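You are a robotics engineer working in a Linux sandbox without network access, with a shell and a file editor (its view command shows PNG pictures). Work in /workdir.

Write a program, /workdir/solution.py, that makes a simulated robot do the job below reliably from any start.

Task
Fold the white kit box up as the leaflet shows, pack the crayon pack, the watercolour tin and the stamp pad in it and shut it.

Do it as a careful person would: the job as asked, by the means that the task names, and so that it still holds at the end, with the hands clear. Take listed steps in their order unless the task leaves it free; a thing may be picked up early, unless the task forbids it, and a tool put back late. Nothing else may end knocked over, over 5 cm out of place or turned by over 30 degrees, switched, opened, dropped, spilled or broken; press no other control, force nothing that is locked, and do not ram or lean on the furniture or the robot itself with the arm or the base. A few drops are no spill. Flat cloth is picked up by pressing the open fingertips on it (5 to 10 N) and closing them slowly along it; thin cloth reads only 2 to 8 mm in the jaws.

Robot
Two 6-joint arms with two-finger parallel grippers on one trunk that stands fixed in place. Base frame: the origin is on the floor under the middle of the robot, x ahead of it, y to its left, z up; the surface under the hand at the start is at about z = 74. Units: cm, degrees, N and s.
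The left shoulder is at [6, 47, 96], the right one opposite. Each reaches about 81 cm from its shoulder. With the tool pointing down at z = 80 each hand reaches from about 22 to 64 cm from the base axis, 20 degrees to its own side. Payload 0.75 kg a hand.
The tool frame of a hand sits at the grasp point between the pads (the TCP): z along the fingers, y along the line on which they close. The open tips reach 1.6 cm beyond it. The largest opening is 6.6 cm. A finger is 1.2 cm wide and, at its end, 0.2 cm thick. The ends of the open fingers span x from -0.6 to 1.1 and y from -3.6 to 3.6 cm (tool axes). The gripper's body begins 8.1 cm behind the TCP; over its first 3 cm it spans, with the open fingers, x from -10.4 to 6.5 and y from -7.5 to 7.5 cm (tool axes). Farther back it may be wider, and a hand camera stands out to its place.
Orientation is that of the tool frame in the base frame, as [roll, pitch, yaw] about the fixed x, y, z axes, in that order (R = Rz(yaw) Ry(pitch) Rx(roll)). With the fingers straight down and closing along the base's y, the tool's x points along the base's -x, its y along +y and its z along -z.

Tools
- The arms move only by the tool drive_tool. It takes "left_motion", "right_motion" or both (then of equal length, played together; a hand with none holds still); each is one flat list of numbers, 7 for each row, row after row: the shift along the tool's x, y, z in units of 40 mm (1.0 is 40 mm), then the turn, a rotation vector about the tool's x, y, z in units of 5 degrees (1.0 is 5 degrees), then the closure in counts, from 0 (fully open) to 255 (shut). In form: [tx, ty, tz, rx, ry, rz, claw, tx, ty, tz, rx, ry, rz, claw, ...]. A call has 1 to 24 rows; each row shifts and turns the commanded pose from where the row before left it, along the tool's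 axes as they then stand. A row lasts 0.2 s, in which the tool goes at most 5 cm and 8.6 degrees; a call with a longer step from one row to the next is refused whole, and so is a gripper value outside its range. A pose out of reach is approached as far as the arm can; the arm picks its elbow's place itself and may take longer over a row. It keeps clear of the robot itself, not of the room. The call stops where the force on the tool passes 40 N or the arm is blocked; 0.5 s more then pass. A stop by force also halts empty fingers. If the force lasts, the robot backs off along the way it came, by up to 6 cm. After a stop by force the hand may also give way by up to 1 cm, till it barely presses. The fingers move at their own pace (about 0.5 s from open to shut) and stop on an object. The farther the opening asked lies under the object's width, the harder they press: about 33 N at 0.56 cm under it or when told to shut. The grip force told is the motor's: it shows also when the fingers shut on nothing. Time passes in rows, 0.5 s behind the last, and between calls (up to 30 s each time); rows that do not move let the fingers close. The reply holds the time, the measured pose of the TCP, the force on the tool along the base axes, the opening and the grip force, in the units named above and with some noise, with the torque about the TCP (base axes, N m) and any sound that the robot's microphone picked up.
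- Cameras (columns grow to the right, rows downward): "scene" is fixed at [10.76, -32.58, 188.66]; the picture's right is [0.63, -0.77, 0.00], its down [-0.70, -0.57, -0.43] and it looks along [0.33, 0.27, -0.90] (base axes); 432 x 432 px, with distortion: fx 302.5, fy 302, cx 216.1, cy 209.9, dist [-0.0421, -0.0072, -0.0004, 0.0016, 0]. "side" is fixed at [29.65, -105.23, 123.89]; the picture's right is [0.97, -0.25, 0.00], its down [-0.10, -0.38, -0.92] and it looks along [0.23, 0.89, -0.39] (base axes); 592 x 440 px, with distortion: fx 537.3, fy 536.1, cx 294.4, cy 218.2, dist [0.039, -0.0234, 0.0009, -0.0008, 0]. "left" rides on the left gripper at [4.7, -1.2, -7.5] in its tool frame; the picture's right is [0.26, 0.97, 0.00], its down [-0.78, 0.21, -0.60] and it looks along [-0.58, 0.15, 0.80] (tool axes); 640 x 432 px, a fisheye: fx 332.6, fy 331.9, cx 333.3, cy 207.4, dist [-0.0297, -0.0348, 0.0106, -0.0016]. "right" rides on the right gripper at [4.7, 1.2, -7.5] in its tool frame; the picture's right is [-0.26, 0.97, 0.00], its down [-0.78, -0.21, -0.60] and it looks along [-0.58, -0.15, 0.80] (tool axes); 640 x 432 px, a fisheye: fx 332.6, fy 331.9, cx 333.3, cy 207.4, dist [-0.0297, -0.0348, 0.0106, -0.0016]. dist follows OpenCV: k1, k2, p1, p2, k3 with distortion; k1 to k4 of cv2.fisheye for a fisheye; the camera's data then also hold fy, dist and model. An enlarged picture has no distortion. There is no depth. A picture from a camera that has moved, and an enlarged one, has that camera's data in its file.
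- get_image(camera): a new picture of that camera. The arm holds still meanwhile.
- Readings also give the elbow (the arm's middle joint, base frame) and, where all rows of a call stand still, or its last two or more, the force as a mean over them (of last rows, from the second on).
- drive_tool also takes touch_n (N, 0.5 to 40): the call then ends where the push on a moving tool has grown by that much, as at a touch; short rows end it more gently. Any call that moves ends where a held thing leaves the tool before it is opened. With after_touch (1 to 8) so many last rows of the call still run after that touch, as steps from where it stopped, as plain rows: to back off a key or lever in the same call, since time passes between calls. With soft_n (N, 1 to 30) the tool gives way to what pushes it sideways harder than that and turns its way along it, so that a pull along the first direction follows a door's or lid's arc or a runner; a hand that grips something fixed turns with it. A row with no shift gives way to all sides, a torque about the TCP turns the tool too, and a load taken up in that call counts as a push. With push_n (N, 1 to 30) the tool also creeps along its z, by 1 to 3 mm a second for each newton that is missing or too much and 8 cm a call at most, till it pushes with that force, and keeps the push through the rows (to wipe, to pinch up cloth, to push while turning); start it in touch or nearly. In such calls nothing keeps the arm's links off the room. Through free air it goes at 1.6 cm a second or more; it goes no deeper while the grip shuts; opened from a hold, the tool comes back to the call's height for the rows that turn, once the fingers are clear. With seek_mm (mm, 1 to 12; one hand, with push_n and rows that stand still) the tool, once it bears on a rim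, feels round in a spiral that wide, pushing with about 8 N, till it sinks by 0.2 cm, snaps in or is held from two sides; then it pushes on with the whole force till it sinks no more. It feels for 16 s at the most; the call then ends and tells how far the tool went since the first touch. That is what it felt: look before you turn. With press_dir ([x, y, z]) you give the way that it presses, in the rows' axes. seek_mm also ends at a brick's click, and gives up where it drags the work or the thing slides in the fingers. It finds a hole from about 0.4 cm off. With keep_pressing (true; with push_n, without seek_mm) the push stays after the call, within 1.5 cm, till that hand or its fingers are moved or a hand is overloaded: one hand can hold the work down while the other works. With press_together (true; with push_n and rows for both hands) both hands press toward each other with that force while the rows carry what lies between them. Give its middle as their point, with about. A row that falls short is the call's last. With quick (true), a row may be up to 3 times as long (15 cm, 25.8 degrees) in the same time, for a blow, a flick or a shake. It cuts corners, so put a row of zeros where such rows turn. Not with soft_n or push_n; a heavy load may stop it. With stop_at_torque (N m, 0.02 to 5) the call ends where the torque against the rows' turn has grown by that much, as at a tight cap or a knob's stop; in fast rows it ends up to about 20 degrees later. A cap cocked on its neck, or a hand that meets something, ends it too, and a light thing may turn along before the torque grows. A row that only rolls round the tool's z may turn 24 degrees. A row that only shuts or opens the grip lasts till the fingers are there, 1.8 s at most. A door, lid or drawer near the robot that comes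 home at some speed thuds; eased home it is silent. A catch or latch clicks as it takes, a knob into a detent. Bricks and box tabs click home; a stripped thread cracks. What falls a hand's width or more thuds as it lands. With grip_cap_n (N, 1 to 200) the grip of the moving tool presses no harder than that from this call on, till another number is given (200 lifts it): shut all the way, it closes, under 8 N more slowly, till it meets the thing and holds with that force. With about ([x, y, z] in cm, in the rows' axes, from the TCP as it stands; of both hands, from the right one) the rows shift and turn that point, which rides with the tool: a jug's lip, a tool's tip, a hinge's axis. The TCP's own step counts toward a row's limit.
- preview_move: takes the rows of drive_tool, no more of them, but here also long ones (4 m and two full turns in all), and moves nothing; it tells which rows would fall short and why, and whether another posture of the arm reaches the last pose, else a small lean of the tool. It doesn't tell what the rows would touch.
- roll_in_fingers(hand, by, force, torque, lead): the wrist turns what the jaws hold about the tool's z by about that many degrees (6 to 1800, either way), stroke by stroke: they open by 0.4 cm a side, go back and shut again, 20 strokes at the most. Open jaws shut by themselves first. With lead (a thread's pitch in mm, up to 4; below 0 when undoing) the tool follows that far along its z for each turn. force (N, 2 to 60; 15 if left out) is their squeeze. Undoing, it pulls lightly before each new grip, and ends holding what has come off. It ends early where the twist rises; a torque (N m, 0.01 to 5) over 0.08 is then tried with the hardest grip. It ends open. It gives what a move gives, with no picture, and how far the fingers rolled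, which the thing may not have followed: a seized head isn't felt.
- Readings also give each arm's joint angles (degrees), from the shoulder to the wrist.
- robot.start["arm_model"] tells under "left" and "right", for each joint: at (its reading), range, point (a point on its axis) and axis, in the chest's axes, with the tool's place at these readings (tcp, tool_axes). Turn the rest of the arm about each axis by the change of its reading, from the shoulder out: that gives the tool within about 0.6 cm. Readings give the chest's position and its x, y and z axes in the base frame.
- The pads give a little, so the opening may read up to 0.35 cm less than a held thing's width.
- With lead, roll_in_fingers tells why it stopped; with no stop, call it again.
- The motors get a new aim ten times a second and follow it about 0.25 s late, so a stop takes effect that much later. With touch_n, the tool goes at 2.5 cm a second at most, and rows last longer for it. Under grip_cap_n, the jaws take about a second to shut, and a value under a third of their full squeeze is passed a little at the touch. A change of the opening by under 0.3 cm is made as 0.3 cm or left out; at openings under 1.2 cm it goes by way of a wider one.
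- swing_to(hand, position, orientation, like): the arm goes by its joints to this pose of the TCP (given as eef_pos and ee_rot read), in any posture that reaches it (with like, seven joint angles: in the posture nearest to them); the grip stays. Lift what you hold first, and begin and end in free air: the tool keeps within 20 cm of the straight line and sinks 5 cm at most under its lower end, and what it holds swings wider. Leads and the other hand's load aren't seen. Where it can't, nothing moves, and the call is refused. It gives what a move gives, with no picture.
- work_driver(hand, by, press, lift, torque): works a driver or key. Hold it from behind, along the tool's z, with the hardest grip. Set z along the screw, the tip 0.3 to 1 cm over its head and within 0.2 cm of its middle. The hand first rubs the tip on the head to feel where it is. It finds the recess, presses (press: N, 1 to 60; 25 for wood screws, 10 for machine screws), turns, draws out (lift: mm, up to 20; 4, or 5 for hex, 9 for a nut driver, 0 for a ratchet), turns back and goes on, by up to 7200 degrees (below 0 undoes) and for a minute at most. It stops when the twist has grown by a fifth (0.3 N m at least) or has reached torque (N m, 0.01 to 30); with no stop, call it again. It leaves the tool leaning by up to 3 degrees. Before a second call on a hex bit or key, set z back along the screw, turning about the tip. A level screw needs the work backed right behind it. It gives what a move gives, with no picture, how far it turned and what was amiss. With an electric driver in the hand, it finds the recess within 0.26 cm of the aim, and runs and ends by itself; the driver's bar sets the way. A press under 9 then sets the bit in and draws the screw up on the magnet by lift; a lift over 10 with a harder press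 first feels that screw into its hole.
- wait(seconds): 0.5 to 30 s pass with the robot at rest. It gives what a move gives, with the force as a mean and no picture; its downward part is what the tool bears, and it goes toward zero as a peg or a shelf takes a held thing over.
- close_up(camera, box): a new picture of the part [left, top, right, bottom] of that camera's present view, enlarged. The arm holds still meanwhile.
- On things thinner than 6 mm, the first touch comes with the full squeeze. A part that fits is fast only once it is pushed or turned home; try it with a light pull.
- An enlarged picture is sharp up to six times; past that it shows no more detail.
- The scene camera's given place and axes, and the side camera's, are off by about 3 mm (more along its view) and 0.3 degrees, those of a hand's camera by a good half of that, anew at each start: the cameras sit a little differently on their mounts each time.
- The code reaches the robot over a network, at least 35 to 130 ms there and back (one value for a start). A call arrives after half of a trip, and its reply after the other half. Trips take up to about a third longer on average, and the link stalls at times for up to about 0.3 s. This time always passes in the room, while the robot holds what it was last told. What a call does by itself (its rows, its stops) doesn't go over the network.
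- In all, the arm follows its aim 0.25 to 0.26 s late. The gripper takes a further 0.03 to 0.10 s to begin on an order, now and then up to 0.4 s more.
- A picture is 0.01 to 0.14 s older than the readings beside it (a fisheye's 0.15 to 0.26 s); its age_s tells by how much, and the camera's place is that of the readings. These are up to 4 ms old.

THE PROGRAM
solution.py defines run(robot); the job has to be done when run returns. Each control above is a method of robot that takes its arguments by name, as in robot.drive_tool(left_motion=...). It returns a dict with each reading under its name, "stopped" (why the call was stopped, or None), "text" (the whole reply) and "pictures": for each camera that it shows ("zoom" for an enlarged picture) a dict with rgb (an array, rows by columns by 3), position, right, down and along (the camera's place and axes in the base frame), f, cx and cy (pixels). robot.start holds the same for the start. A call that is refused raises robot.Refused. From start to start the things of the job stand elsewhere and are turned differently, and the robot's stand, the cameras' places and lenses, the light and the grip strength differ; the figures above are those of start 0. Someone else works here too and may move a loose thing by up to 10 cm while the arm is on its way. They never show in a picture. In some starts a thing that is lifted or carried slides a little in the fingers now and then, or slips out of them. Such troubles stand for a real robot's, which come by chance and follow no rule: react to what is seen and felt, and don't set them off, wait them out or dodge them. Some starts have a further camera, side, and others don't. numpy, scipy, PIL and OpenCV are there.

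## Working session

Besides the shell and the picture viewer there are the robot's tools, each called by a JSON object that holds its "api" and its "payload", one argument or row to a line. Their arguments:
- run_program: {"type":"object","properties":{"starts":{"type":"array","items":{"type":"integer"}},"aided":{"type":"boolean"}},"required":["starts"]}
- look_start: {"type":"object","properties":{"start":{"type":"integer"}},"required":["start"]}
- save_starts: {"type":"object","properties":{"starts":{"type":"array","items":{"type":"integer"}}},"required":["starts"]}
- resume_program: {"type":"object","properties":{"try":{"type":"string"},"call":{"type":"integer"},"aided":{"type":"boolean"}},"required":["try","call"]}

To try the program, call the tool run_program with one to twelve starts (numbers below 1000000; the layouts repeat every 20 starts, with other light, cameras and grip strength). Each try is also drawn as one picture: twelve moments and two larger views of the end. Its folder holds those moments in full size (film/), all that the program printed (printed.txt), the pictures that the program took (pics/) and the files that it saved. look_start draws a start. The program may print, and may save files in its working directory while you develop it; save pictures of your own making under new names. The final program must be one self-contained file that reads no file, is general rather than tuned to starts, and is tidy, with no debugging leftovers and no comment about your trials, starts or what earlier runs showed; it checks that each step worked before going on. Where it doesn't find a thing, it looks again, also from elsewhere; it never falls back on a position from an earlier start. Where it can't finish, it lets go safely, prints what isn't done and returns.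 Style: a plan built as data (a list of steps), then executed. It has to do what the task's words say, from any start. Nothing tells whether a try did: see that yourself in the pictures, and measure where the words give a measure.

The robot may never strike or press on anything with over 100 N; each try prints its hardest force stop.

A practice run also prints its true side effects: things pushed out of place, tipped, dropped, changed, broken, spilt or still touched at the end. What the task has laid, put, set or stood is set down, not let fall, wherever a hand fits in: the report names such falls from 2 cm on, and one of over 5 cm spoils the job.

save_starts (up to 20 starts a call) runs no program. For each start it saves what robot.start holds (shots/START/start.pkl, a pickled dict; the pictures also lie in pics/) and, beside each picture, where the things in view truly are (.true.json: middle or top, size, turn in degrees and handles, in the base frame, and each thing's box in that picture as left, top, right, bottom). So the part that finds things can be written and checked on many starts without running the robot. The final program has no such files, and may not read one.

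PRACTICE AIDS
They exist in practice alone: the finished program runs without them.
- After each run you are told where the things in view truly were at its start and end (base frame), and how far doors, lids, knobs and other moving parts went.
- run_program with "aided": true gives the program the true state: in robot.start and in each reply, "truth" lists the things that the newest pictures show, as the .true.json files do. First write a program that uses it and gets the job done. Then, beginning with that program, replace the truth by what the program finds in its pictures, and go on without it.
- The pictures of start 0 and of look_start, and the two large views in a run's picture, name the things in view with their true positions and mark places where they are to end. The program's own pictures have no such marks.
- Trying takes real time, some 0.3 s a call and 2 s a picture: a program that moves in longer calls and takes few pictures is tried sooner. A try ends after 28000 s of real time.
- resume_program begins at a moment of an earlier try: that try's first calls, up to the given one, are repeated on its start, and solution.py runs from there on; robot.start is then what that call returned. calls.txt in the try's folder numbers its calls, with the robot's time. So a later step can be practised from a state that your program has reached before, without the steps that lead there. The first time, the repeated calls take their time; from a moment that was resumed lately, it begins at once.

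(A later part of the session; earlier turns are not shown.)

```bash
cd /workdir; cat src/e_steps.py
```

```text
# ---------------------------------------------------------------- handling the box

# A pinch on a panel: where the fingertips lie on it and which way the tool points along it, both
# in the flat blank's axes, and whether the tool's y is the panel's inward (1) or outward normal.
# A panel that lies too low for the hand is met at a slant: its `lead` is what the jaws fold it by.
Grip = namedtuple("Grip", "hand panel spot heading face lead", defaults=[0])
UNDERSIDE = np.array([0.85, 0.0, 1.6])  # the lower edge of the shut fingertips
KNUCKLE = np.array([1.3, 0.0, -0.4])    # a spot of their underside, farther back


def pinch(box, grip, opening=0.0):
    axes = box.frame(grip.panel)[0]
    return tool_at(box.point(grip.panel, *grip.spot),
                   tool_axes(axes @ rot(Z, grip.heading)[:, 0], axes[:, 2] * grip.face), opening)


def ear_grip(hand, ear, heading, face):
    return Grip(hand, ear, (12.7 * side_of(ear), 12.2 if "front" in ear else -12.3), heading, face)


def held(box, grips):
    return box.folded({grip.panel: box.angles[grip.panel] + grip.lead for grip in grips})


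def way_in(box, grip, opening=4.0, depth=6.0):
    """The pose before a pinch, and the pose in which the open jaws straddle the panel."""
    pose = tool_at(pinch(box, grip).tip, pinch(held(box, [grip]), grip).R, opening)
    lowest = pose.tip[2] - abs(pose.R[2, 1]) * (opening / 2 + 0.2) - abs(pose.R[2, 0]) * 0.5
    pose = pose.shifted(Z * max(0.0, TABLE + 0.7 - lowest))
    return [pose.shifted(-depth * pinch(box, grip).R[:, 2]), pose]


def grip_ease(grip, box, states):
    return way_ease(grip.hand, way_in(box, grip) + [pinch(state, grip) for state in states], [box, box, *states])


def first_easy(options, ease, enough=0.6):
    """The first of some options that is easy enough; failing that the easiest, if it beats the earlier ones clearly."""
    best, best_ease = None, -np.inf
    for option in options:
        value = ease(option)
        if value >= enough:
            return option
        if value > best_ease + 0.15:
            best, best_ease = option, value
    return best


def variants(grip):
    return [grip._replace(heading=grip.heading + skew, face=grip.face * flip)
            for flip in (1, -1) for skew in (0, 10, -10, 20, -20)]


def distance_to(box, place):
    """How far the box's corners are from where they would be at a place."""
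    return np.hypot(*(box.middle[:2] - place[:2])) + abs(wrap(box.heading - place[2])) / 4


class Job:
    """The arms, the eyes and the latest state of the things, with the moves that all steps share."""

    def __init__(self, robot):
        self.arms = Arms(robot)
        self.eyes = Eyes(self.arms)
        self.box = FLAT.placed(*np.mean(WORK_AREA, 0)[:2], 0)
        self.lying = {}
        self.grips = {}

    def see(self, expected=None, hands=(), lost=False):
        """Look at the box; if it is not about as expected, look over the whole table with all cameras."""
        expected, grips = expected or self.box, list(self.grips.values())
        box = (None if lost else self.eyes.find_box(expected, hands, grips)) or self.eyes.find_box(expected, HANDS, grips, lost=True)
        if not box:
            raise Setback("the box is not seen")
        self.box = box
        return box

    def find(self, goods, expected=None, hands=(), spread=GOODS_SPREAD):
        """Look at one of the goods, where it is expected or else over the whole table."""
        self.lying[goods] = expected and self.eyes.find_goods(goods, expected, hands, spread) or self.eyes.find_goods(goods)
        if not self.lying[goods]:
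            raise Setback(f"the {goods.name} is not seen")
        return self.lying[goods]

    def search(self, look):
        """Look with the arms parked and, if that shows nothing, from elsewhere."""
        for lookout in (PARKED, ASIDE):
            for hand in HANDS:
                self.arms.swing(hand, best_posture(hand, [lookout[hand]])[1])
            try:
                return look()
            except Setback as setback:
                failure = setback
        raise failure

    def easiest(self, hand, ways, yielding=False):
        """Of ways that are functions of the box, the first that is comfortable, else the least tight."""
        def ease(way):
            other = {other_hand(hand): self.arms.pose(other_hand(hand))}
            return min(way_ease(hand, way(self.box), () if yielding else itertools.repeat(self.box)),
                       *(arms_gap({hand: pose, **other}) - 1.5 for pose in way(self.box)))

        way = first_easy(ways, ease, 1.0)
        if best_posture(hand, way(self.box))[0] < -0.6:
            raise Setback(f"the box is out of the {hand} hand's reach")
        return way

    def approach(self, ways):
        """Bring hands to the starts of their ways, which are functions of the box, and look there."""
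        for _ in range(3):
            before = {hand: way(self.box) for hand, way in ways.items()}
            for hand, way in before.items():
                self.arms.travel(hand, way[0], self.box, best_posture(hand, way)[1])
            self.see(hands=list(ways))
            starts = {hand: way(self.box)[0] for hand, way in ways.items()}
            if all(np.linalg.norm(starts[hand].p - before[hand][0].p) < 2.5 for hand in ways):
                return self.arms.move({hand: [start] for hand, start in starts.items()})
        raise Setback("the box keeps moving")

    def take(self, grips, states=lambda box: [], opening=4.5, depth=6.0):
        """Pinch panels, in postures that suit the states through which they are to be carried."""
        def way(grip):
            return lambda box: way_in(box, grip, opening, depth) + [pinch(state, grip) for state in states(held(box, grips))]

        course = states(held(self.box, grips))
        grips = [first_easy(variants(grip), lambda option: grip_ease(option, self.box, course), 0.45) for grip in grips]
        self.approach({grip.hand: way(grip) for grip in grips})
        self.arms.settle({grip.hand: way_in(self.box, grip, opening)[1] for grip in grips})
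        self.box = held(self.box, grips)
        self.arms.move({grip.hand: [pinch(self.box, grip, opening / 2 if grip.lead else 0.0)] for grip in grips})
        self.shut_on(grips)
        return self.see()

    def shut_on(self, grips):
        self.arms.jaws([grip.hand for grip in grips], 0.0)
        self.grips.update({grip.hand: grip for grip in grips})
        self.check_hold()

    def check_hold(self):
        empty = [grip for hand, grip in self.grips.items() if not 0.08 < self.arms.width(hand) < 1.0]
        for grip in empty:
            del self.grips[grip.hand]
        if empty:
            raise Setback(f"the {empty[0].hand} hand does not hold the {empty[0].panel} panel")

    def carry(self, states, pace=2.5):
        """Lead the pinched panels through states of the box."""
        ways = {}
        for hand, grip in self.grips.items():
            tool, axes = self.arms.reached(hand), self.box.frame(grip.panel)[0]
            spot = self.box.local(tool.p, grip.panel)
            ways[hand] = [Pose(state.point(grip.panel, *spot), state.frame(grip.panel)[0] @ axes.T @ tool.R, 0.0)
                          for state in states]
        try:
            self.arms.move(ways, pace)
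        except Setback:
            tool = self.arms.reached(hand)
            self.box = states[np.argmin([np.linalg.norm(pose.p - tool.p) + angle_between(pose.R, tool.R) / 10 for pose in ways[hand]])]
            raise
        self.box = states[-1]
        self.check_hold()

    def release(self, hands, opening=3.2, depth=6.0):
        self.grips = {hand: grip for hand, grip in self.grips.items() if hand not in hands}
        self.arms.jaws(hands, opening)
        self.arms.move({hand: [self.arms.pose(hand).backed(depth)] for hand in hands})

    def hold_down(self, hand, spot, axes, force):
        """Keep a spot of the blank on the table with the shut fingertips; `axes` turn with the box."""
        def finger(box):
            return tool_at(box.placed(*box.place)(*spot), rot(Z, box.heading) @ axes)

        self.approach({hand: lambda box: [finger(box).shifted(Z * 8), finger(box)]})
        self.arms.press({hand: finger(self.box)}, force)
        if abs(self.arms.reached(hand).tip - finger(self.box).tip)[2] > 1.6:
            raise Setback(f"the {hand} fingers miss the spot that they are to hold down")

    def park(self, hands=HANDS):
        for hand in hands:
            self.arms.park(hand, self.box)


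# ---------------------------------------------------------------- the steps: side walls and ears

SET = 0.58  # the share of its largest angle that a crease keeps


def drag(job, place):
    """Slide the flat blank under two fingertips, stroke by stroke; the right one goes on pressing."""
    arms, goal = job.arms, job.box.placed(*place)
    spots = {LEFT: [(2, 14), (2, 10), (-3, 10)], RIGHT: [(0, -28), (-4, -26), (-4, -21)]}
    forces, contacts = {LEFT: 15, RIGHT: 7}, {}

    def finger(box, spot, axes):
        return tool_at(box(*spot, CARD), axes)

    def land(hand):
        options = [(spot, aim(40 * MIRROR[hand], dip)) for spot in spots[hand] for dip in (78, 68, 58)]
        states = [job.box, *job.box.until(goal, 2)]
        contacts[hand] = first_easy(options, lambda option: way_ease(hand, [finger(box, *option) for box in states]), 1.0)
        job.approach({hand: lambda box: [finger(box, *contacts[hand]).shifted(Z * up) for up in (7, 0)]})
        arms.press({hand: finger(job.box, *contacts[hand])}, forces[hand])

    for hand in HANDS:
        land(hand)
    for _ in range(14):
        touched = {hand: job.box.local(arms.reached(hand).tip) for hand in HANDS}
        shifts = {hand: (goal(*spot) - job.box(*spot)) * [1, 1, 0] for hand, spot in touched.items()}
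        longest = max(np.linalg.norm(shift) for shift in shifts.values())
        if longest < 0.5:
            return arms.lift([LEFT], 7)
        slipped = [hand for hand in HANDS if np.linalg.norm(touched[hand][:2] - contacts[hand][0]) > 4]
        if slipped:
            arms.lift(slipped[:1], 5)
            land(slipped[0])
            continue
        share = min(1.0, 7 / longest)
        arms.move({hand: [arms.pose(hand).shifted(shift * share)] for hand, shift in shifts.items()}, pace=1.2)
        job.see(job.box.toward(goal, share))
    raise Setback("the blank does not follow the fingers")


def make_handle(job, overhang_at, bend_at):
    """Pinch the inner wall where it overhangs the table, and crease it so that it stands up."""
    arms = job.arms
    drag(job, overhang_at)
    box = job.see(hands=[LEFT])
    axes, lower_tip = aim(-100, 55, -120), TIP + Y * OPEN / 2

    def outside(box):
        return tool_at(box(-7.2, 19.1, -CARD / 2) + Y * 1.5, axes, OPEN, lower_tip)

    arms.travel(LEFT, outside(box).shifted([1, 1, 6]), box)
    box = job.see(hands=[LEFT])
    arms.settle({LEFT: outside(box).shifted(Z * 1.5)})
    arms.go(LEFT, *(outside(box).shifted(by) for by in ([0, 0, -1.5], [0, -3, -1.5], [0, -4.2, 1])), pace=0.7)
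    start = arms.pose(LEFT).p + axes @ lower_tip
    arms.go(LEFT, *(tool_at(start + Z * 4 * f ** 0.7 - box.direction(0, f), rot(box.direction(1, 0), -20 * f) @ axes,
                            OPEN * (1 - f), TIP + Y * OPEN * (1 - f) / 2) for f in np.linspace(0, 1, 7)[1:]))
    job.shut_on([Grip(LEFT, "inner", (-7.7, 15.8), -90, -1)])
    job.park([RIGHT])
    box = job.see(box.turned(box.direction(1, 0), 6, box(0, -13)).folded(front=7, top=10, inner=11), HANDS)
    flat = FLAT.placed(*bend_at, 0.3)
    job.carry(box.until(flat.folded(top=10, inner=60), 2) + [flat.folded(top=14, inner=98)], pace=2.0)
    arms.wait(3)
    job.carry([FLAT.placed(*bend_at).folded(top=4, inner=55)], pace=2.0)
    job.release([LEFT])


def tilted(box, side, degrees, pivot=14.0):
    """The box with one side raised, turned about a line on its other side."""
    return box.turned(box.direction(0, 1), -side * degrees, box(-pivot * side, 0))


def raise_side(job, wall, heading, tilt, tilt_at, fold_at, leave_at):
    """The left hand tilts the blank by its handle; the right hand takes a side wall and overbends it."""
    side = side_of(wall)
    handle, grip = Grip(LEFT, "inner", (6 * side, 16.0), -90, -1), Grip(RIGHT, wall, (11 * side, -1), heading, -1)

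    def raising(box):
        return [tilted(box.toward(box.placed(*tilt_at), f), side, tilt * f) for f in (0.25, 0.5, 0.75, 1)]

    def lowering(box):
        start, end = box.placed(*tilt_at), box.placed(*fold_at, 0.3)
        return [tilted(start.toward(end, f), side, tilt * (1 - f), 11.4 + 2 * side).folded({wall: 90 * f ** 0.8})
                for f in np.linspace(0, 1, 9)[1:]]

    if job.box.angles[wall] > 45:
        box = job.take([grip], lambda box: box.until(box.placed(*fold_at).folded({wall: 137}), 6))
        job.carry(box.until(box.placed(*fold_at, 0.3).folded({wall: 90}), 4))
    else:
        job.carry(raising(job.take([handle], raising, opening=3.2)))
        job.see()
        job.take([grip], lowering, opening=OPEN, depth=6.5)
        job.release([LEFT])
        job.park([LEFT])
        job.carry(lowering(job.see(hands=[LEFT])))
    box = job.see(hands=[LEFT])
    upright = box.placed(*fold_at, 0.3).folded({wall: 90})
    over = upright.folded({wall: 137})
    job.carry(box.until(over, 4))
    job.arms.wait(8)
    job.carry(over.until(upright, 3) + upright.until(box.placed(*leave_at, 0.1).folded({wall: 82}), 2))
    job.release([RIGHT])
    job.park([RIGHT])


def fold_ears(job, grips, fold_at, leave_at):
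    """Overbend two ears that lie crosswise, one in each hand."""
    def bent(box, place, share):
        return box.placed(*place).folded({grip.panel: share * (147 if "front" in grip.panel else 157) for grip in grips})

    def folding(box):
        return box.until(bent(box, fold_at, 1.0), 12)

    box = job.take(grips, folding, opening=5.0)
    job.carry(folding(box))
    job.arms.wait(8)
    eased = bent(box, fold_at, SET)
    job.carry(job.box.until(eased, 6) + eased.until(bent(box, leave_at, SET), 6))
    job.release(HANDS, 2.7)
    job.park()


# ---------------------------------------------------------------- the steps: back crease and front wall

def sliding(box, place):
    return box.until(box.placed(*place, 0.2), 3) + [box.placed(*place)]


def handles(box):
    """The pinches by which the box can be moved as it now stands."""
    if box.angles["top"] + box.angles["inner"] > 35 and box.angles["front"] < 20:
        yield from (Grip(LEFT, "inner", (u, 16.1), skew - 90, -1) for u in (0, -5, 5) for skew in (0, 22, -22))
    for skew, wall, hand, face in itertools.product((0, 25, -25), ("near", "far"), HANDS, (1, -1)):
        if box.angles[wall] > 60:
            yield Grip(hand, wall, (12.6 * side_of(wall), 0), 90 + 90 * side_of(wall) + skew, face)


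def bring(job, place, tolerance):
    """Slide the box to a place, in as many goes as the arms' reach makes necessary."""
    for _ in range(5):
< truncated lines 325-406 >
...       return tool_at(box.point("inner", 6.0, 18.1, -CARD / 2), aim(box.heading - 108, 44), 0.0, UNDERSIDE)

    def rolling(box):
        slope = sum(box.angles[name] for name in ("front", "top", "inner")) - 180
        stages = [rolled(box, front, max(slope, angle)) for front, angle in ((55, -60), (65, -32), (71, -10))]
        return [finger(box).shifted(-2.5 * box.frame("inner")[0][:, 2]), *map(finger, (box, *stages))]

    job.approach({LEFT: rolling})
    arms.go(LEFT, *rolling(job.box)[1:], pace=0.9)
    job.box = job.box.folded(front=73, top=8)
    for _ in range(9):
        height = tip_height(job, LEFT)
        box = job.see(rolled(job.box, job.box.angles["front"], np.interp(height, [4.5, 7.0], [22, -10])), [LEFT])
        if height < 5.0:
            return
        arms.go(LEFT, arms.pose(LEFT).shifted(box.direction(0, np.clip(0.07 * (box.angles["front"] - 81), -0.35, 0.5))))
        arms.bear({LEFT: 14})
        arms.wait(2.5)
    raise Setback("the inner wall does not go down")


def straddle_wall(job):
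    """The right jaws come down over the front wall and fold the inner wall against it."""
    arms = job.arms

    def straddle(box, inside, outside, height):
        axes = rot(box.direction(0, 1), -9) @ tool_axes(-Z, box.direction(0, -1))
        return tool_at(box(-5.4, (inside + outside) / 2, height), axes, outside - inside)

    job.approach({RIGHT: lambda box: [straddle(box, 4.9, 10.2, height) for height in (9, 4, 2)]})
    box = job.box
    arms.settle({RIGHT: straddle(box, 4.9, 10.2, 4.6)})
    for inside, outside, force in ((4.9, 10.0, 10), (5.0, 9.4, 12), (5.1, 8.9, 13), (5.2, 8.7, 14), (5.3, 8.7, 16),
                                   (5.5, 8.7, 18), (5.7, 8.6, 18), (5.9, 8.6, 18)):
        arms.go(RIGHT, straddle(box, inside, outside, tip_height(job, RIGHT)), pace=0.5)
        arms.bear({RIGHT: force})
        arms.wait(1)
        if tip_height(job, RIGHT) < 2.5:
            break
    arms.lift([LEFT], 2.5)
    arms.go(RIGHT, straddle(box, 5.9, 8.6, min(tip_height(job, RIGHT), 2.6)), pace=0.5)
    arms.jaws([RIGHT], 0.0)
    arms.bear({RIGHT: 0})
    if not (0.5 < arms.width(RIGHT) < 1.5 and tip_height(job, RIGHT) < 3.4):
        raise Setback("the jaws do not get down over the inner wall")


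def press_home(job):
    """The left fingers press the wall's top while the right jaws squeeze and ease, till the tabs click."""
    arms = job.arms

    def on_ridge(box):
        return tool_at(box(5.5, 7.8, 5.8), aim(box.heading - 97, 20), 0.0, KNUCKLE)

    arms.go(LEFT, on_ridge(job.box).shifted(Z * 2.5))
    box, clicks = job.see(job.box.folded(LATCHED, top=52, inner=126), HANDS), arms.clicks
    arms.press({LEFT: on_ridge(box)}, 12)
    for force in (16, 18, 20, 20, 22, 22, 24, 24, 26, 26, 26, 26):
        arms.bear({LEFT: force})
        arms.jaws([RIGHT], 1.4)
        arms.wait(3)
        arms.jaws([RIGHT], 0.0)
        arms.wait(1)
        if arms.clicks >= clicks + 2:
            break
    arms.bear({LEFT: 6})
    arms.jaws([RIGHT], 3.5)
    arms.lift([RIGHT], 8)
    arms.lift([LEFT], 6)
    job.park()


def roll_over(job):
    """Roll the inner wall over the front ears and press it home; unless the tabs hold it, the wall springs back."""
    hold_base(job)
    try:
        push_inner_wall(job)
        straddle_wall(job)
    except Setback:
        job.box = job.box.folded(front=51, top=5, inner=77)
        raise
    press_home(job)
    box = job.see(job.box.folded(LATCHED, top=70, inner=110), HANDS)
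    job.box = box.folded(LATCHED) if box.angles["front"] > 80 else box.folded(top=45, inner=52)


# ---------------------------------------------------------------- the steps: the lid

RIDGE = (0, 7.7, 5.6)  # the middle of the front wall's top


def on_its_back(box):
    """The box with its back wall pressed flat on the table; the light tray then tips up."""
    return tipped_back(box.placed(*box.place).folded(back=0), box.angles["back"])


def hold_back_wall(job, force):
    """Press the back wall flat; a lid whose flap is pinched then stands the steeper."""
    job.hold_down(LEFT, (0, -11.2, CARD), aim(-90, 50), force)
    lid = job.box.angles["lid"] + (1.35 * job.box.angles["back"] if job.grips else 0)
    return job.see(on_its_back(job.box).folded(lid=lid), [LEFT])


def raise_lid(job, hold_at, leave_at):
    """Swing the lid up by its flap while the back wall is held; it sinks back to where its edges can be taken."""
    def swinging(box):
        return [box.folded(lid=lid, flap=max(5, 40 - lid)) for lid in range(15, 86, 14)]

    box = job.take([Grip(RIGHT, "flap", (-3, -31.2), 93, 1, 35)],
                   lambda box: sliding(box, hold_at) + swinging(on_its_back(box.placed(*hold_at))), depth=5.0)
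    job.carry(sliding(box, hold_at))
    job.carry(swinging(hold_back_wall(job, 13)))
    job.arms.wait(3)
    job.carry(job.box.until(job.box.folded(lid=32), 4))
    job.park([LEFT])
    job.carry(sliding(job.see(hands=[LEFT]).folded(back=12, lid=30, flap=15), leave_at))
    job.release([RIGHT], 2.5, 5.0)


def bending(box, panel, fold_at, leave_at, over=115):
    """States in which an edge of the lid is overbent against the table, and those that lead on from there."""
    flat = box.placed(*fold_at).folded({panel: 70}, back=2, lid=1)
    bent, eased = flat.folded({panel: over}), flat.folded({panel: SET * over})
    return (box.until(flat, 5) + flat.until(bent, 4),
            bent.until(eased, 4) + eased.until(eased.placed(*leave_at).folded(back=14, lid=25), 5))


def fold_lid_edge(job, grip, **fold):
    box = job.take([grip], lambda box: sum(bending(box, grip.panel, **fold), []), depth=5.0)
    over, back = bending(box, grip.panel, **fold)
    job.carry(over)
    job.arms.wait(3)
    job.carry(back, pace=2.0)
    job.release([RIGHT], 2.5, 5.0)


def flatten_wings(job):
    """Press both wings down flat on the lid, so that they come to stand square."""
    arms = job.arms

    def strokes(wing, turn, dip, roll):
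        def way(box):
            side, lid = side_of(wing), box.angles["lid"]
            level = lid + np.degrees(np.arcsin(box.frame("lid")[0][2, 1]))
            spots = [box.point("lid", 13.3 * side, -22, 3.2) + Z * up for up in (5, 0)]
            spots += [box.folded({wing: angle}, lid=lid).point(wing, 12.35 * side, -22, -0.35)
                      for lid, angle in ((lid, 95), (lid, 124), (level, 138), (level, 155), (level, 171))]
            return [tool_at(spot, aim(box.heading + 90 + turn * side, dip, roll)) for spot in spots]
        return way

    hold_back_wall(job, 12)
    for wing in (wing for wing in WINGS if job.box.angles[wing] < 92):
        stroke = job.easiest(RIGHT, [strokes(wing, *pose) for pose in itertools.product((10, -5, 25, -20), (70, 58, 80), (180, 0))])
        job.approach({RIGHT: stroke})
        way = stroke(job.box)
        arms.go(RIGHT, *way[1:], pace=1.0)
        arms.bear({RIGHT: 5})
        arms.wait(5)
        arms.lift([RIGHT], 0.8)
        arms.go(RIGHT, *way[-2:1:-1], pace=0.4)
        arms.go(RIGHT, way[1], way[0])
        job.see(job.box.folded({wing: 100}, lid=8), HANDS)
    job.park()
    job.box = job.box.placed(*job.box.place)


def square_ear(job, ear):
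    """Overbend a back ear once more: one that stands out blocks the back wall."""
    def folding(box):
        return box.until(box.folded({ear: 158}), 6)

    job.hold_down(LEFT, RIDGE, aim(-90, 45), 14)
    job.carry(folding(job.take([ear_grip(RIGHT, ear, 90 + side_of(ear) * 80, 1)], folding, opening=3.5, depth=5.0)))
    job.arms.wait(8)
    job.carry(job.box.until(job.box.folded({ear: 92}), 5))
    job.release([RIGHT], 2.5, 5.0)
    job.park()


# ---------------------------------------------------------------- the steps: packing and shutting

def riding(state, before, after):
    """The state of a held thing after the tool has gone from one pose to another."""
    turn = after.R @ before.R.T
    return Box(after.p + turn @ (state.middle - before.p), turn @ state.axes, state.angles, state.shape)


def check_carried(job, goods):
    if abs(job.arms.width(LEFT) - goods.size[1]) > 0.5:
        raise Setback(f"the hand does not hold the {goods.name}")


def set_down(job, goods, pose):
    """Lower one of the goods to a pose, let go of it there and rise."""
    arms = job.arms
    arms.settle({LEFT: pose.shifted(Z * (TABLE + 8.6 - pose.tip[2]))})
    arms.go(LEFT, pose.shifted(Z * 1.5), pace=1.5)
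    arms.settle({LEFT: pose})
    check_carried(job, goods)
    arms.jaws([LEFT], goods.size[1] + 0.8, grip_cap_n=200)
    arms.lift([LEFT], 9)


def pack(job, goods, spot):
    """Take one of the goods across its width and set it down on a spot of the tray, or else put it back."""
    arms = job.arms

    def taking(lying, turn, dip):
        """The poses from which the camera sees it, above it and around it."""
        tip = np.maximum(lying.middle + Z * 0.45, [-np.inf, -np.inf, TABLE + 1.0])
        pose = tool_at(tip, aim(wrap(2 * lying.heading + 180) / 2 - 90 + turn, dip), OPEN)
        return [pose.shifted(Z * 7 - 6 * unit(pose.R[:, 2] * [1, 1, 0])), pose.shifted(Z * 3), pose]

    def placing(box, dip):
        pose = tool_at(box(*spot) + Z * 0.5, aim(box.heading - 90, dip))
        return [pose.shifted(Z * (8 - spot[2])), pose]

    lying = job.search(lambda: job.find(goods))
    for _ in range(3):
        turn, dip = first_easy(itertools.product((0, 180), (74, 66, 82, 58)), lambda option: way_ease(
            LEFT, taking(lying, *option) + placing(job.box, option[1]), zones=[STAND]), 1.0)
        arms.travel(LEFT, taking(lying, turn, dip)[0], job.box)
        before, lying = lying, job.find(goods, lying, [LEFT])
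        if np.linalg.norm(lying.middle - before.middle) < 1.0:
            break
    _, above, around = taking(lying, turn, dip)
    arms.settle({LEFT: above})
    arms.go(LEFT, arms.pose(LEFT).shifted(around.p - above.p), pace=0.6)
    arms.jaws([LEFT], 0.0, grip_cap_n=11)
    taken, job.lying[goods] = arms.reached(LEFT), None
    try:
        check_carried(job, goods)
        arms.go(LEFT, arms.pose(LEFT).shifted(Z * 7.5), placing(job.box, dip)[0])
        check_carried(job, goods)
        box = job.see()
        carried = job.find(goods, riding(lying, taken, arms.reached(LEFT)), [LEFT], HELD_SPREAD)
        set_down(job, goods, placing(box, dip)[1].shifted((arms.reached(LEFT).tip - carried.middle) * [1, 1, 0]))
    except Setback:
        job.lying[goods] = None
        if arms.arm[LEFT].opening == 0 and arms.width(LEFT) > 1:
            arms.go(LEFT, arms.pose(LEFT).shifted(Z * (TABLE + 8.6 - arms.pose(LEFT).tip[2])))
            set_down(job, goods, around.opened(0.0))
        raise
    arms.go(LEFT, arms.pose(LEFT).shifted(box.direction(0, 6)))
    job.find(goods, block(goods).placed(*box(*spot)[:2], box.heading - 90, spot[2]), [LEFT])


def fork(box, upper, lower, roll):
    """The pose with a fingertip at each of two points of the box's middle plane, and the hand above their line."""
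    pointing = np.cross(box.direction(1, 0), upper - lower)
    return tool_at((upper + lower) / 2, tool_axes(-np.sign(pointing[2]) * pointing, (upper - lower) * roll),
                   np.linalg.norm(upper - lower))


def raise_back(job):
    """Push the lid and the back wall up from beneath; they sink back to where the open jaws can span them."""
    def pushes(roll):
        def way(box):
            spots = [(box(0, -34, 4.5), 33), (box(0, -25.5, 3.0), 33)]
            spots += [(box.folded(back=back, lid=lid).point("lid", 0, -13.47 - out, -0.3), dip)
                      for back, lid, out, dip in ((20, 24, 9.8, 5), (50, 28, 9.9, 8), (78, 33, 10.1, 22),
                                                  (91, 36, 10.2, 32), (91, 50, 10.4, 38))]
            return [tool_at(spot, aim(box.heading + 90, dip, roll)) for spot, dip in spots]
        return way

    push = job.easiest(RIGHT, [pushes(90), pushes(-90)], yielding=True)
    job.approach({RIGHT: push})
    way = push(job.box)
    job.arms.go(RIGHT, *way[1:], pace=1.2)
    job.arms.wait(3)
    job.arms.go(RIGHT, *way[-2:1:-1], way[2].backed(4), pace=1.5)
    job.see(job.box.folded(back=39, lid=22))


def lid_angle(box):
    """How far the lid has come over: 90 is level on the box."""
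    return box.angles["back"] + box.angles["lid"] - 90


def span_back(job):
    """The open right jaws span the back wall and the lid, and tilt the one upright and the other over the tray."""
    def pushes(roll):
        def way(box):
            return [fork(box, box(0, v, z) + box.direction(*rot(X, -dip)[:, 2]) * OPEN, box(0, v, z), roll)
                    for v, z, dip in ((-24, 3.6, 24), (-12, 3.5, 23), (-8.5, 3.9, 24), (-8.5, 3.9, 42))]
        return way

    push = job.easiest(RIGHT, [pushes(1), pushes(-1)], yielding=True)
    job.approach({RIGHT: push})
    job.arms.go(RIGHT, *push(job.box)[1:], pace=1.2)
    job.see(job.box.folded(back=90, lid=max(50, lid_angle(job.box))), [LEFT])


def tucking(box, roll):
    """The left jaws span lid and flap till the flap is in; then the lower tip goes down outside the front wall."""
    def top(lid):
        return box.folded(back=90, lid=lid).point("lid", 0, -27.4, -CARD / 2)

    def side(lid, flap):
        return box.folded(back=90, lid=lid, flap=flap).point("flap", 0, -31.2, -CARD / 2)

    way = [fork(box, top(lid), box(0, v, z), roll) for lid, v, z in ((80, 9.0, 6.0), (85, 9.1, 4.3), (91, 8.4, 2.8))]
    if lid_angle(box) < 75:
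        stages = (min(lid_angle(box), 62), 100), (68, 104), (74, 104), (79, 99)
        way = [fork(box, top(lid), side(lid, flap), roll) for lid, flap in stages] + way
    return [way[0].backed(4).shifted(Z * 0.8), way[0].backed(2).shifted(Z * 0.5), *way]


def shut_lid(job):
    """The right hand brings the lid over the tray; the left hand holds the box for that, then tucks the flap in."""
    arms = job.arms

    def check_lid():
        if job.box.angles["back"] < 76 or lid_angle(job.box) < 40:
            raise Setback("the lid has not come over the tray")

    roll = max((1, -1), key=lambda roll: way_ease(LEFT, tucking(job.box.folded(back=90, lid=50), roll)))
    job.hold_down(LEFT, RIDGE, fork(FLAT, Z - Y, 0 * Z, roll).R, 14)
    if job.box.angles["back"] < 30:
        raise_back(job)
    span_back(job)
    check_lid()
    arms.lift([LEFT], 1.0)
    arms.go(LEFT, *(arms.pose(LEFT).shifted(job.box.direction(0, 6, up)) for up in (1, 10)))
    job.approach({LEFT: lambda box: tucking(box, roll)})
    check_lid()
    way = tucking(job.box, roll)
    arms.settle({LEFT: way[1]})
    for pose in way[2:]:
        arms.go(LEFT, pose, pace=0.7)
        if (arms.reached(LEFT).tip - pose.tip)[2] > 1.0:
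            raise Setback("the lid jams")
    arms.go(RIGHT, arms.pose(RIGHT).shifted(job.box.direction(0, 0.5)))
    arms.bear({LEFT: 8})
    arms.wait(2)
    job.box = job.box.folded(back=88, lid=93, flap=87)
    arms.go(RIGHT, arms.pose(RIGHT).backed(6))
    arms.bear({LEFT: 0})
    arms.go(LEFT, arms.pose(LEFT).backed(6))
    job.park()
    arms.wait(10)
```

```bash
cd /workdir; sed -n 320,412p src/e_steps.py; cat src/f_plan.py
```

```text
def bring(job, place, tolerance):
    """Slide the box to a place, in as many goes as the arms' reach makes necessary."""
    for _ in range(5):
        box = job.box
        if distance_to(box, place) < tolerance:
            return
        for share in (1.0, 0.6, 0.35):
            stop = box.toward(box.placed(*place), share).place
            grip = first_easy(handles(box), lambda grip: grip_ease(grip, box, sliding(box, stop)), 0.9)
            if not grip:
                raise Setback("the box has nothing to be taken by")
            if grip_ease(grip, box, sliding(box, stop)) > 0.5:
                break
        job.park([other_hand(grip.hand)])
        job.carry(sliding(job.take([grip], lambda box: sliding(box, stop), opening=3.2), stop))
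        job.release([grip.hand])
        job.park([grip.hand])
        job.see(hands=HANDS)
    raise Setback("the box cannot be brought to its place")


def crease_back(job, tip_at, leave_at):
    """Tip the tray while the back wall is held down, so that the lid comes to stand off the table."""
    def tipping(box):
        return [tipped_back(box.folded(back=0, lid=0, inner=min(box.angles["inner"], 97 - box.angles["top"] - degrees)), degrees)
                for degrees in np.linspace(0, 84, 9)[1:]]

    box = job.take([Grip(LEFT, "inner", (-5, 16.2), -68, -1)],
                   lambda box: sliding(box, tip_at) + tipping(box.placed(*tip_at)), opening=3.2)
    job.carry(sliding(box, tip_at))
    job.hold_down(RIGHT, (0, -13, CARD), aim(60, 55), 10)
    box = job.see()
    box = box.placed(*box.place)
    job.carry(tipping(box))
    job.arms.wait(3)
    job.carry(tipping(box)[-2:3:-1])
    job.park([RIGHT])
    job.carry(tipping(box)[3::-1] + sliding(box.folded(back=13, inner=72), leave_at))
    job.release([LEFT])
    job.box = job.box.folded(inner=52)


def hold_base(job):
    if not job.arms.arm[RIGHT].force:
        job.hold_down(RIGHT, (0, -1, CARD), aim(60, 66, 180), 13)


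def raise_front(job, fold_at):
    """Crease the front wall by the handle, while the right hand holds the base down."""
    def raising(box):
        half, up = box.folded(front=45, inner=48), box.folded(front=87, inner=14)
        return box.until(half, 4) + half.until(up, 4)

    job.park([RIGHT])
    box = job.take([Grip(LEFT, "inner", (4, 16.1), -90, -1)],
                   lambda box: sliding(box, fold_at) + raising(box.placed(*fold_at)), opening=3.2)
    job.carry(sliding(box, fold_at))
    hold_base(job)
    job.carry(raising(job.see()), pace=2.0)
    job.arms.wait(2)
    job.carry(job.box.until(job.box.folded(front=30, inner=78), 4), pace=2.0)
    job.arms.wait(2)
    job.carry([job.box.folded(front=44, inner=48)], pace=2.0)
    job.release([LEFT], depth=5.0)


def rolled(box, front, slope):
    """The box with its front wall at an angle, and the inner wall sloping down from that by so much."""
    return box.folded(front=front, inner=180 + slope - front - box.angles["top"])


def tip_height(job, hand):
    return job.box.local(job.arms.reached(hand).tip)[2]


def push_inner_wall(job):
    """The left fingertips raise the front wall by the inner wall, and press this down on the ears.

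    The ears stand too high as long as the side walls lean out. These right themselves only while the
    inner wall slides across the ears, so it lands on them with the front wall not yet upright.
    """
    arms = job.arms

    def finger(box):
        return tool_at(box.point("inner", 6.0, 18.1, -CARD / 2), aim(box.heading - 108, 44), 0.0, UNDERSIDE)

    def rolling(box):
        slope = sum(box.angles[name] for name in ("front", "top", "inner")) - 180
        stages = [rolled(box, front, max(slope, angle)) for front, angle in ((55, -60), (65, -32), (71, -10))]
        return [finger(box).shifted(-2.5 * box.frame("inner")[0][:, 2]), *map(finger, (box, *stages))]



# ---------------------------------------------------------------- the plan

# A step begins with the box at its place (x, y, heading) and is over when `done` holds.
Step = namedtuple("Step", "name place action settings done")
TRIES = 4
PACKING_PLACE = (38.5, 2, 2)


def at_least(**limits):
    return lambda job: all(job.box.angles[name.replace("_", " ")] >= limit for name, limit in limits.items())


def packing(goods, spot):
    """The step that ends with one of the goods on its spot, lengthwise along v and under the walls' rim."""
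    def done(job):
        lying, room = job.lying.get(goods), [goods.size[1] / 2 + 1.7, goods.size[0] / 2 + 2.0, 4.8 - spot[2]]
        return bool(lying) and (np.abs(job.box.local(lying.points()) - spot) < room).all()

    return Step(f"pack the {goods.name}", PACKING_PLACE, pack, dict(goods=goods, spot=spot), done)


PLAN = [
    Step("crease the inner wall as a handle", None, make_handle,
         dict(overhang_at=(36, -4, 25), bend_at=(39, -2, 10)), at_least(inner=35)),
    Step("raise the near side wall", (39, -2, 10), raise_side,
         dict(wall="near", heading=5, tilt=38, tilt_at=(41, -6, 10), fold_at=(39, -17, 0), leave_at=(40.5, -13, 10)),
         at_least(near=70)),
    Step("raise the far side wall", (40.5, -13, 10), raise_side,
         dict(wall="far", heading=163, tilt=68, tilt_at=(40.5, -13, 10), fold_at=(34.5, -20, 30), leave_at=(36, -4, 20)),
         at_least(far=70)),
    Step("fold in the first two ears", (36, -4, 20), fold_ears,
         dict(grips=[ear_grip(LEFT, "far front ear", 190, -1), ear_grip(RIGHT, "near back ear", 0, 1)],
              fold_at=(35, 1, 26), leave_at=(35.5, 1.5, -16)),
         at_least(far_front_ear=58, near_back_ear=72)),
    Step("fold in the other two ears", (35.5, 1.5, -16), fold_ears,
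         dict(grips=[ear_grip(LEFT, "near front ear", 5, -1), ear_grip(RIGHT, "far back ear", 175, 1)],
              fold_at=(36.5, -7.4, -21), leave_at=(39, -5, -24)),
         at_least(near_front_ear=58, far_back_ear=72)),
    Step("crease the back wall", (39, -5, -24), crease_back,
         dict(tip_at=(40.5, -2, -35), leave_at=(37.5, -3, -24)), at_least(back=7)),
    Step("raise the front wall", (37.5, -3, -24), raise_front, dict(fold_at=(38, -2, 12)), at_least(front=25)),
    Step("roll the inner wall over", (38, -2, 12), roll_over, {}, lambda job: job.box.latched),
    Step("raise the lid", (38, -1, 12), raise_lid, dict(hold_at=(40.5, 3.5, -10), leave_at=(39.5, -18.5, -27)), at_least(lid=12)),
    Step("fold the far wing", (39.5, -18.5, -27), fold_lid_edge,
         dict(grip=Grip(RIGHT, "far wing", (11.4, -21.5), 131, -1, 10), fold_at=(42, -15, -4), leave_at=(40, -15, -8)),
         at_least(far_wing=52)),
    Step("fold the flap", (40, -15, -8), fold_lid_edge,
         dict(grip=Grip(RIGHT, "flap", (-1, -31.2), 86, 1), fold_at=(40.5, -10, 10), leave_at=(40, -6.5, 27)),
         at_least(flap=50)),
    Step("fold the near wing", (40, -6.5, 27), fold_lid_edge,
         dict(grip=Grip(RIGHT, "near wing", (-11.4, -22.2), 31, 1, 10), fold_at=(39, -5, 31), leave_at=PACKING_PLACE),
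         at_least(near_wing=52)),
    Step("flatten the wings", PACKING_PLACE, flatten_wings, {}, at_least(near_wing=86, far_wing=86)),
    Step("square the near back ear", (40, 1, -3), square_ear, dict(ear="near back ear"), at_least(near_back_ear=84)),
    Step("square the far back ear", (38, -3, -18), square_ear, dict(ear="far back ear"), at_least(far_back_ear=84)),
    packing(TIN, (3.45, 0, 0.14)),
    packing(CRAYONS, (-3.45, 0, 0.14)),
    packing(PAD, (0, 0, 1.85)),
    Step("shut the lid", PACKING_PLACE, shut_lid, {}, lambda job: job.box.angles["back"] > 78 and lid_angle(job.box) > 84),
]


def let_go(job):
    """Set the box down if it is held, open the jaws and draw the hands clear, as far as each can be done."""
    arms = job.arms

    def set_down():
        if job.grips:
            job.carry(job.box.until(job.box.placed(*job.box.place, 0.2), 4))

    def draw_back(hand):
        arms.arm[hand].force = 0.0
        pose = arms.reached(hand)
        if pose.p[2] < TABLE + 20:
            opening = min(OPEN, pose.opening + 2.5) if hand in job.grips else pose.opening
            arms.go(hand, pose.opened(opening).shifted(Z * 0.3), grip_cap_n=200)
            arms.go(hand, arms.pose(hand).backed(6).shifted(Z * 2))

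    for move, *hand in ((set_down,), (draw_back, RIGHT), (draw_back, LEFT), (job.park, [RIGHT]), (job.park, [LEFT])):
        try:
            move(*hand)
        except Setback as setback:
            print(f"letting go: {setback}")
    sprung = {grip.panel: SET * job.box.angles[grip.panel] for grip in job.grips.values() if job.box.angles[grip.panel] > 95}
    job.box, job.grips = job.box.placed(*job.box.place).folded(sprung), {}


def carry_out(job, step):
    for attempt in range(TRIES):
        if step.done(job):
            return True
        try:
            if step.place:
                bring(job, step.place, 2.5 if attempt else 4.5)
            step.action(job, **step.settings)
            job.see(hands=HANDS)
        except Setback as setback:
            print(f"{step.name}: {setback}")
            let_go(job)
            job.search(lambda: job.see(hands=HANDS))
    return step.done(job)


def start(job):
    job.search(lambda: job.see(lost=True))


def run(robot):
    job, remaining = Job(robot), list(PLAN)
    try:
        start(job)
        while remaining and carry_out(job, remaining[0]):
            remaining.pop(0)
    except Setback as setback:
        print(setback)
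    if remaining:
        let_go(job)
        print("Not done:", "; ".join(step.name for step in remaining))
    else:
        print("The box is folded, packed and shut.")
```

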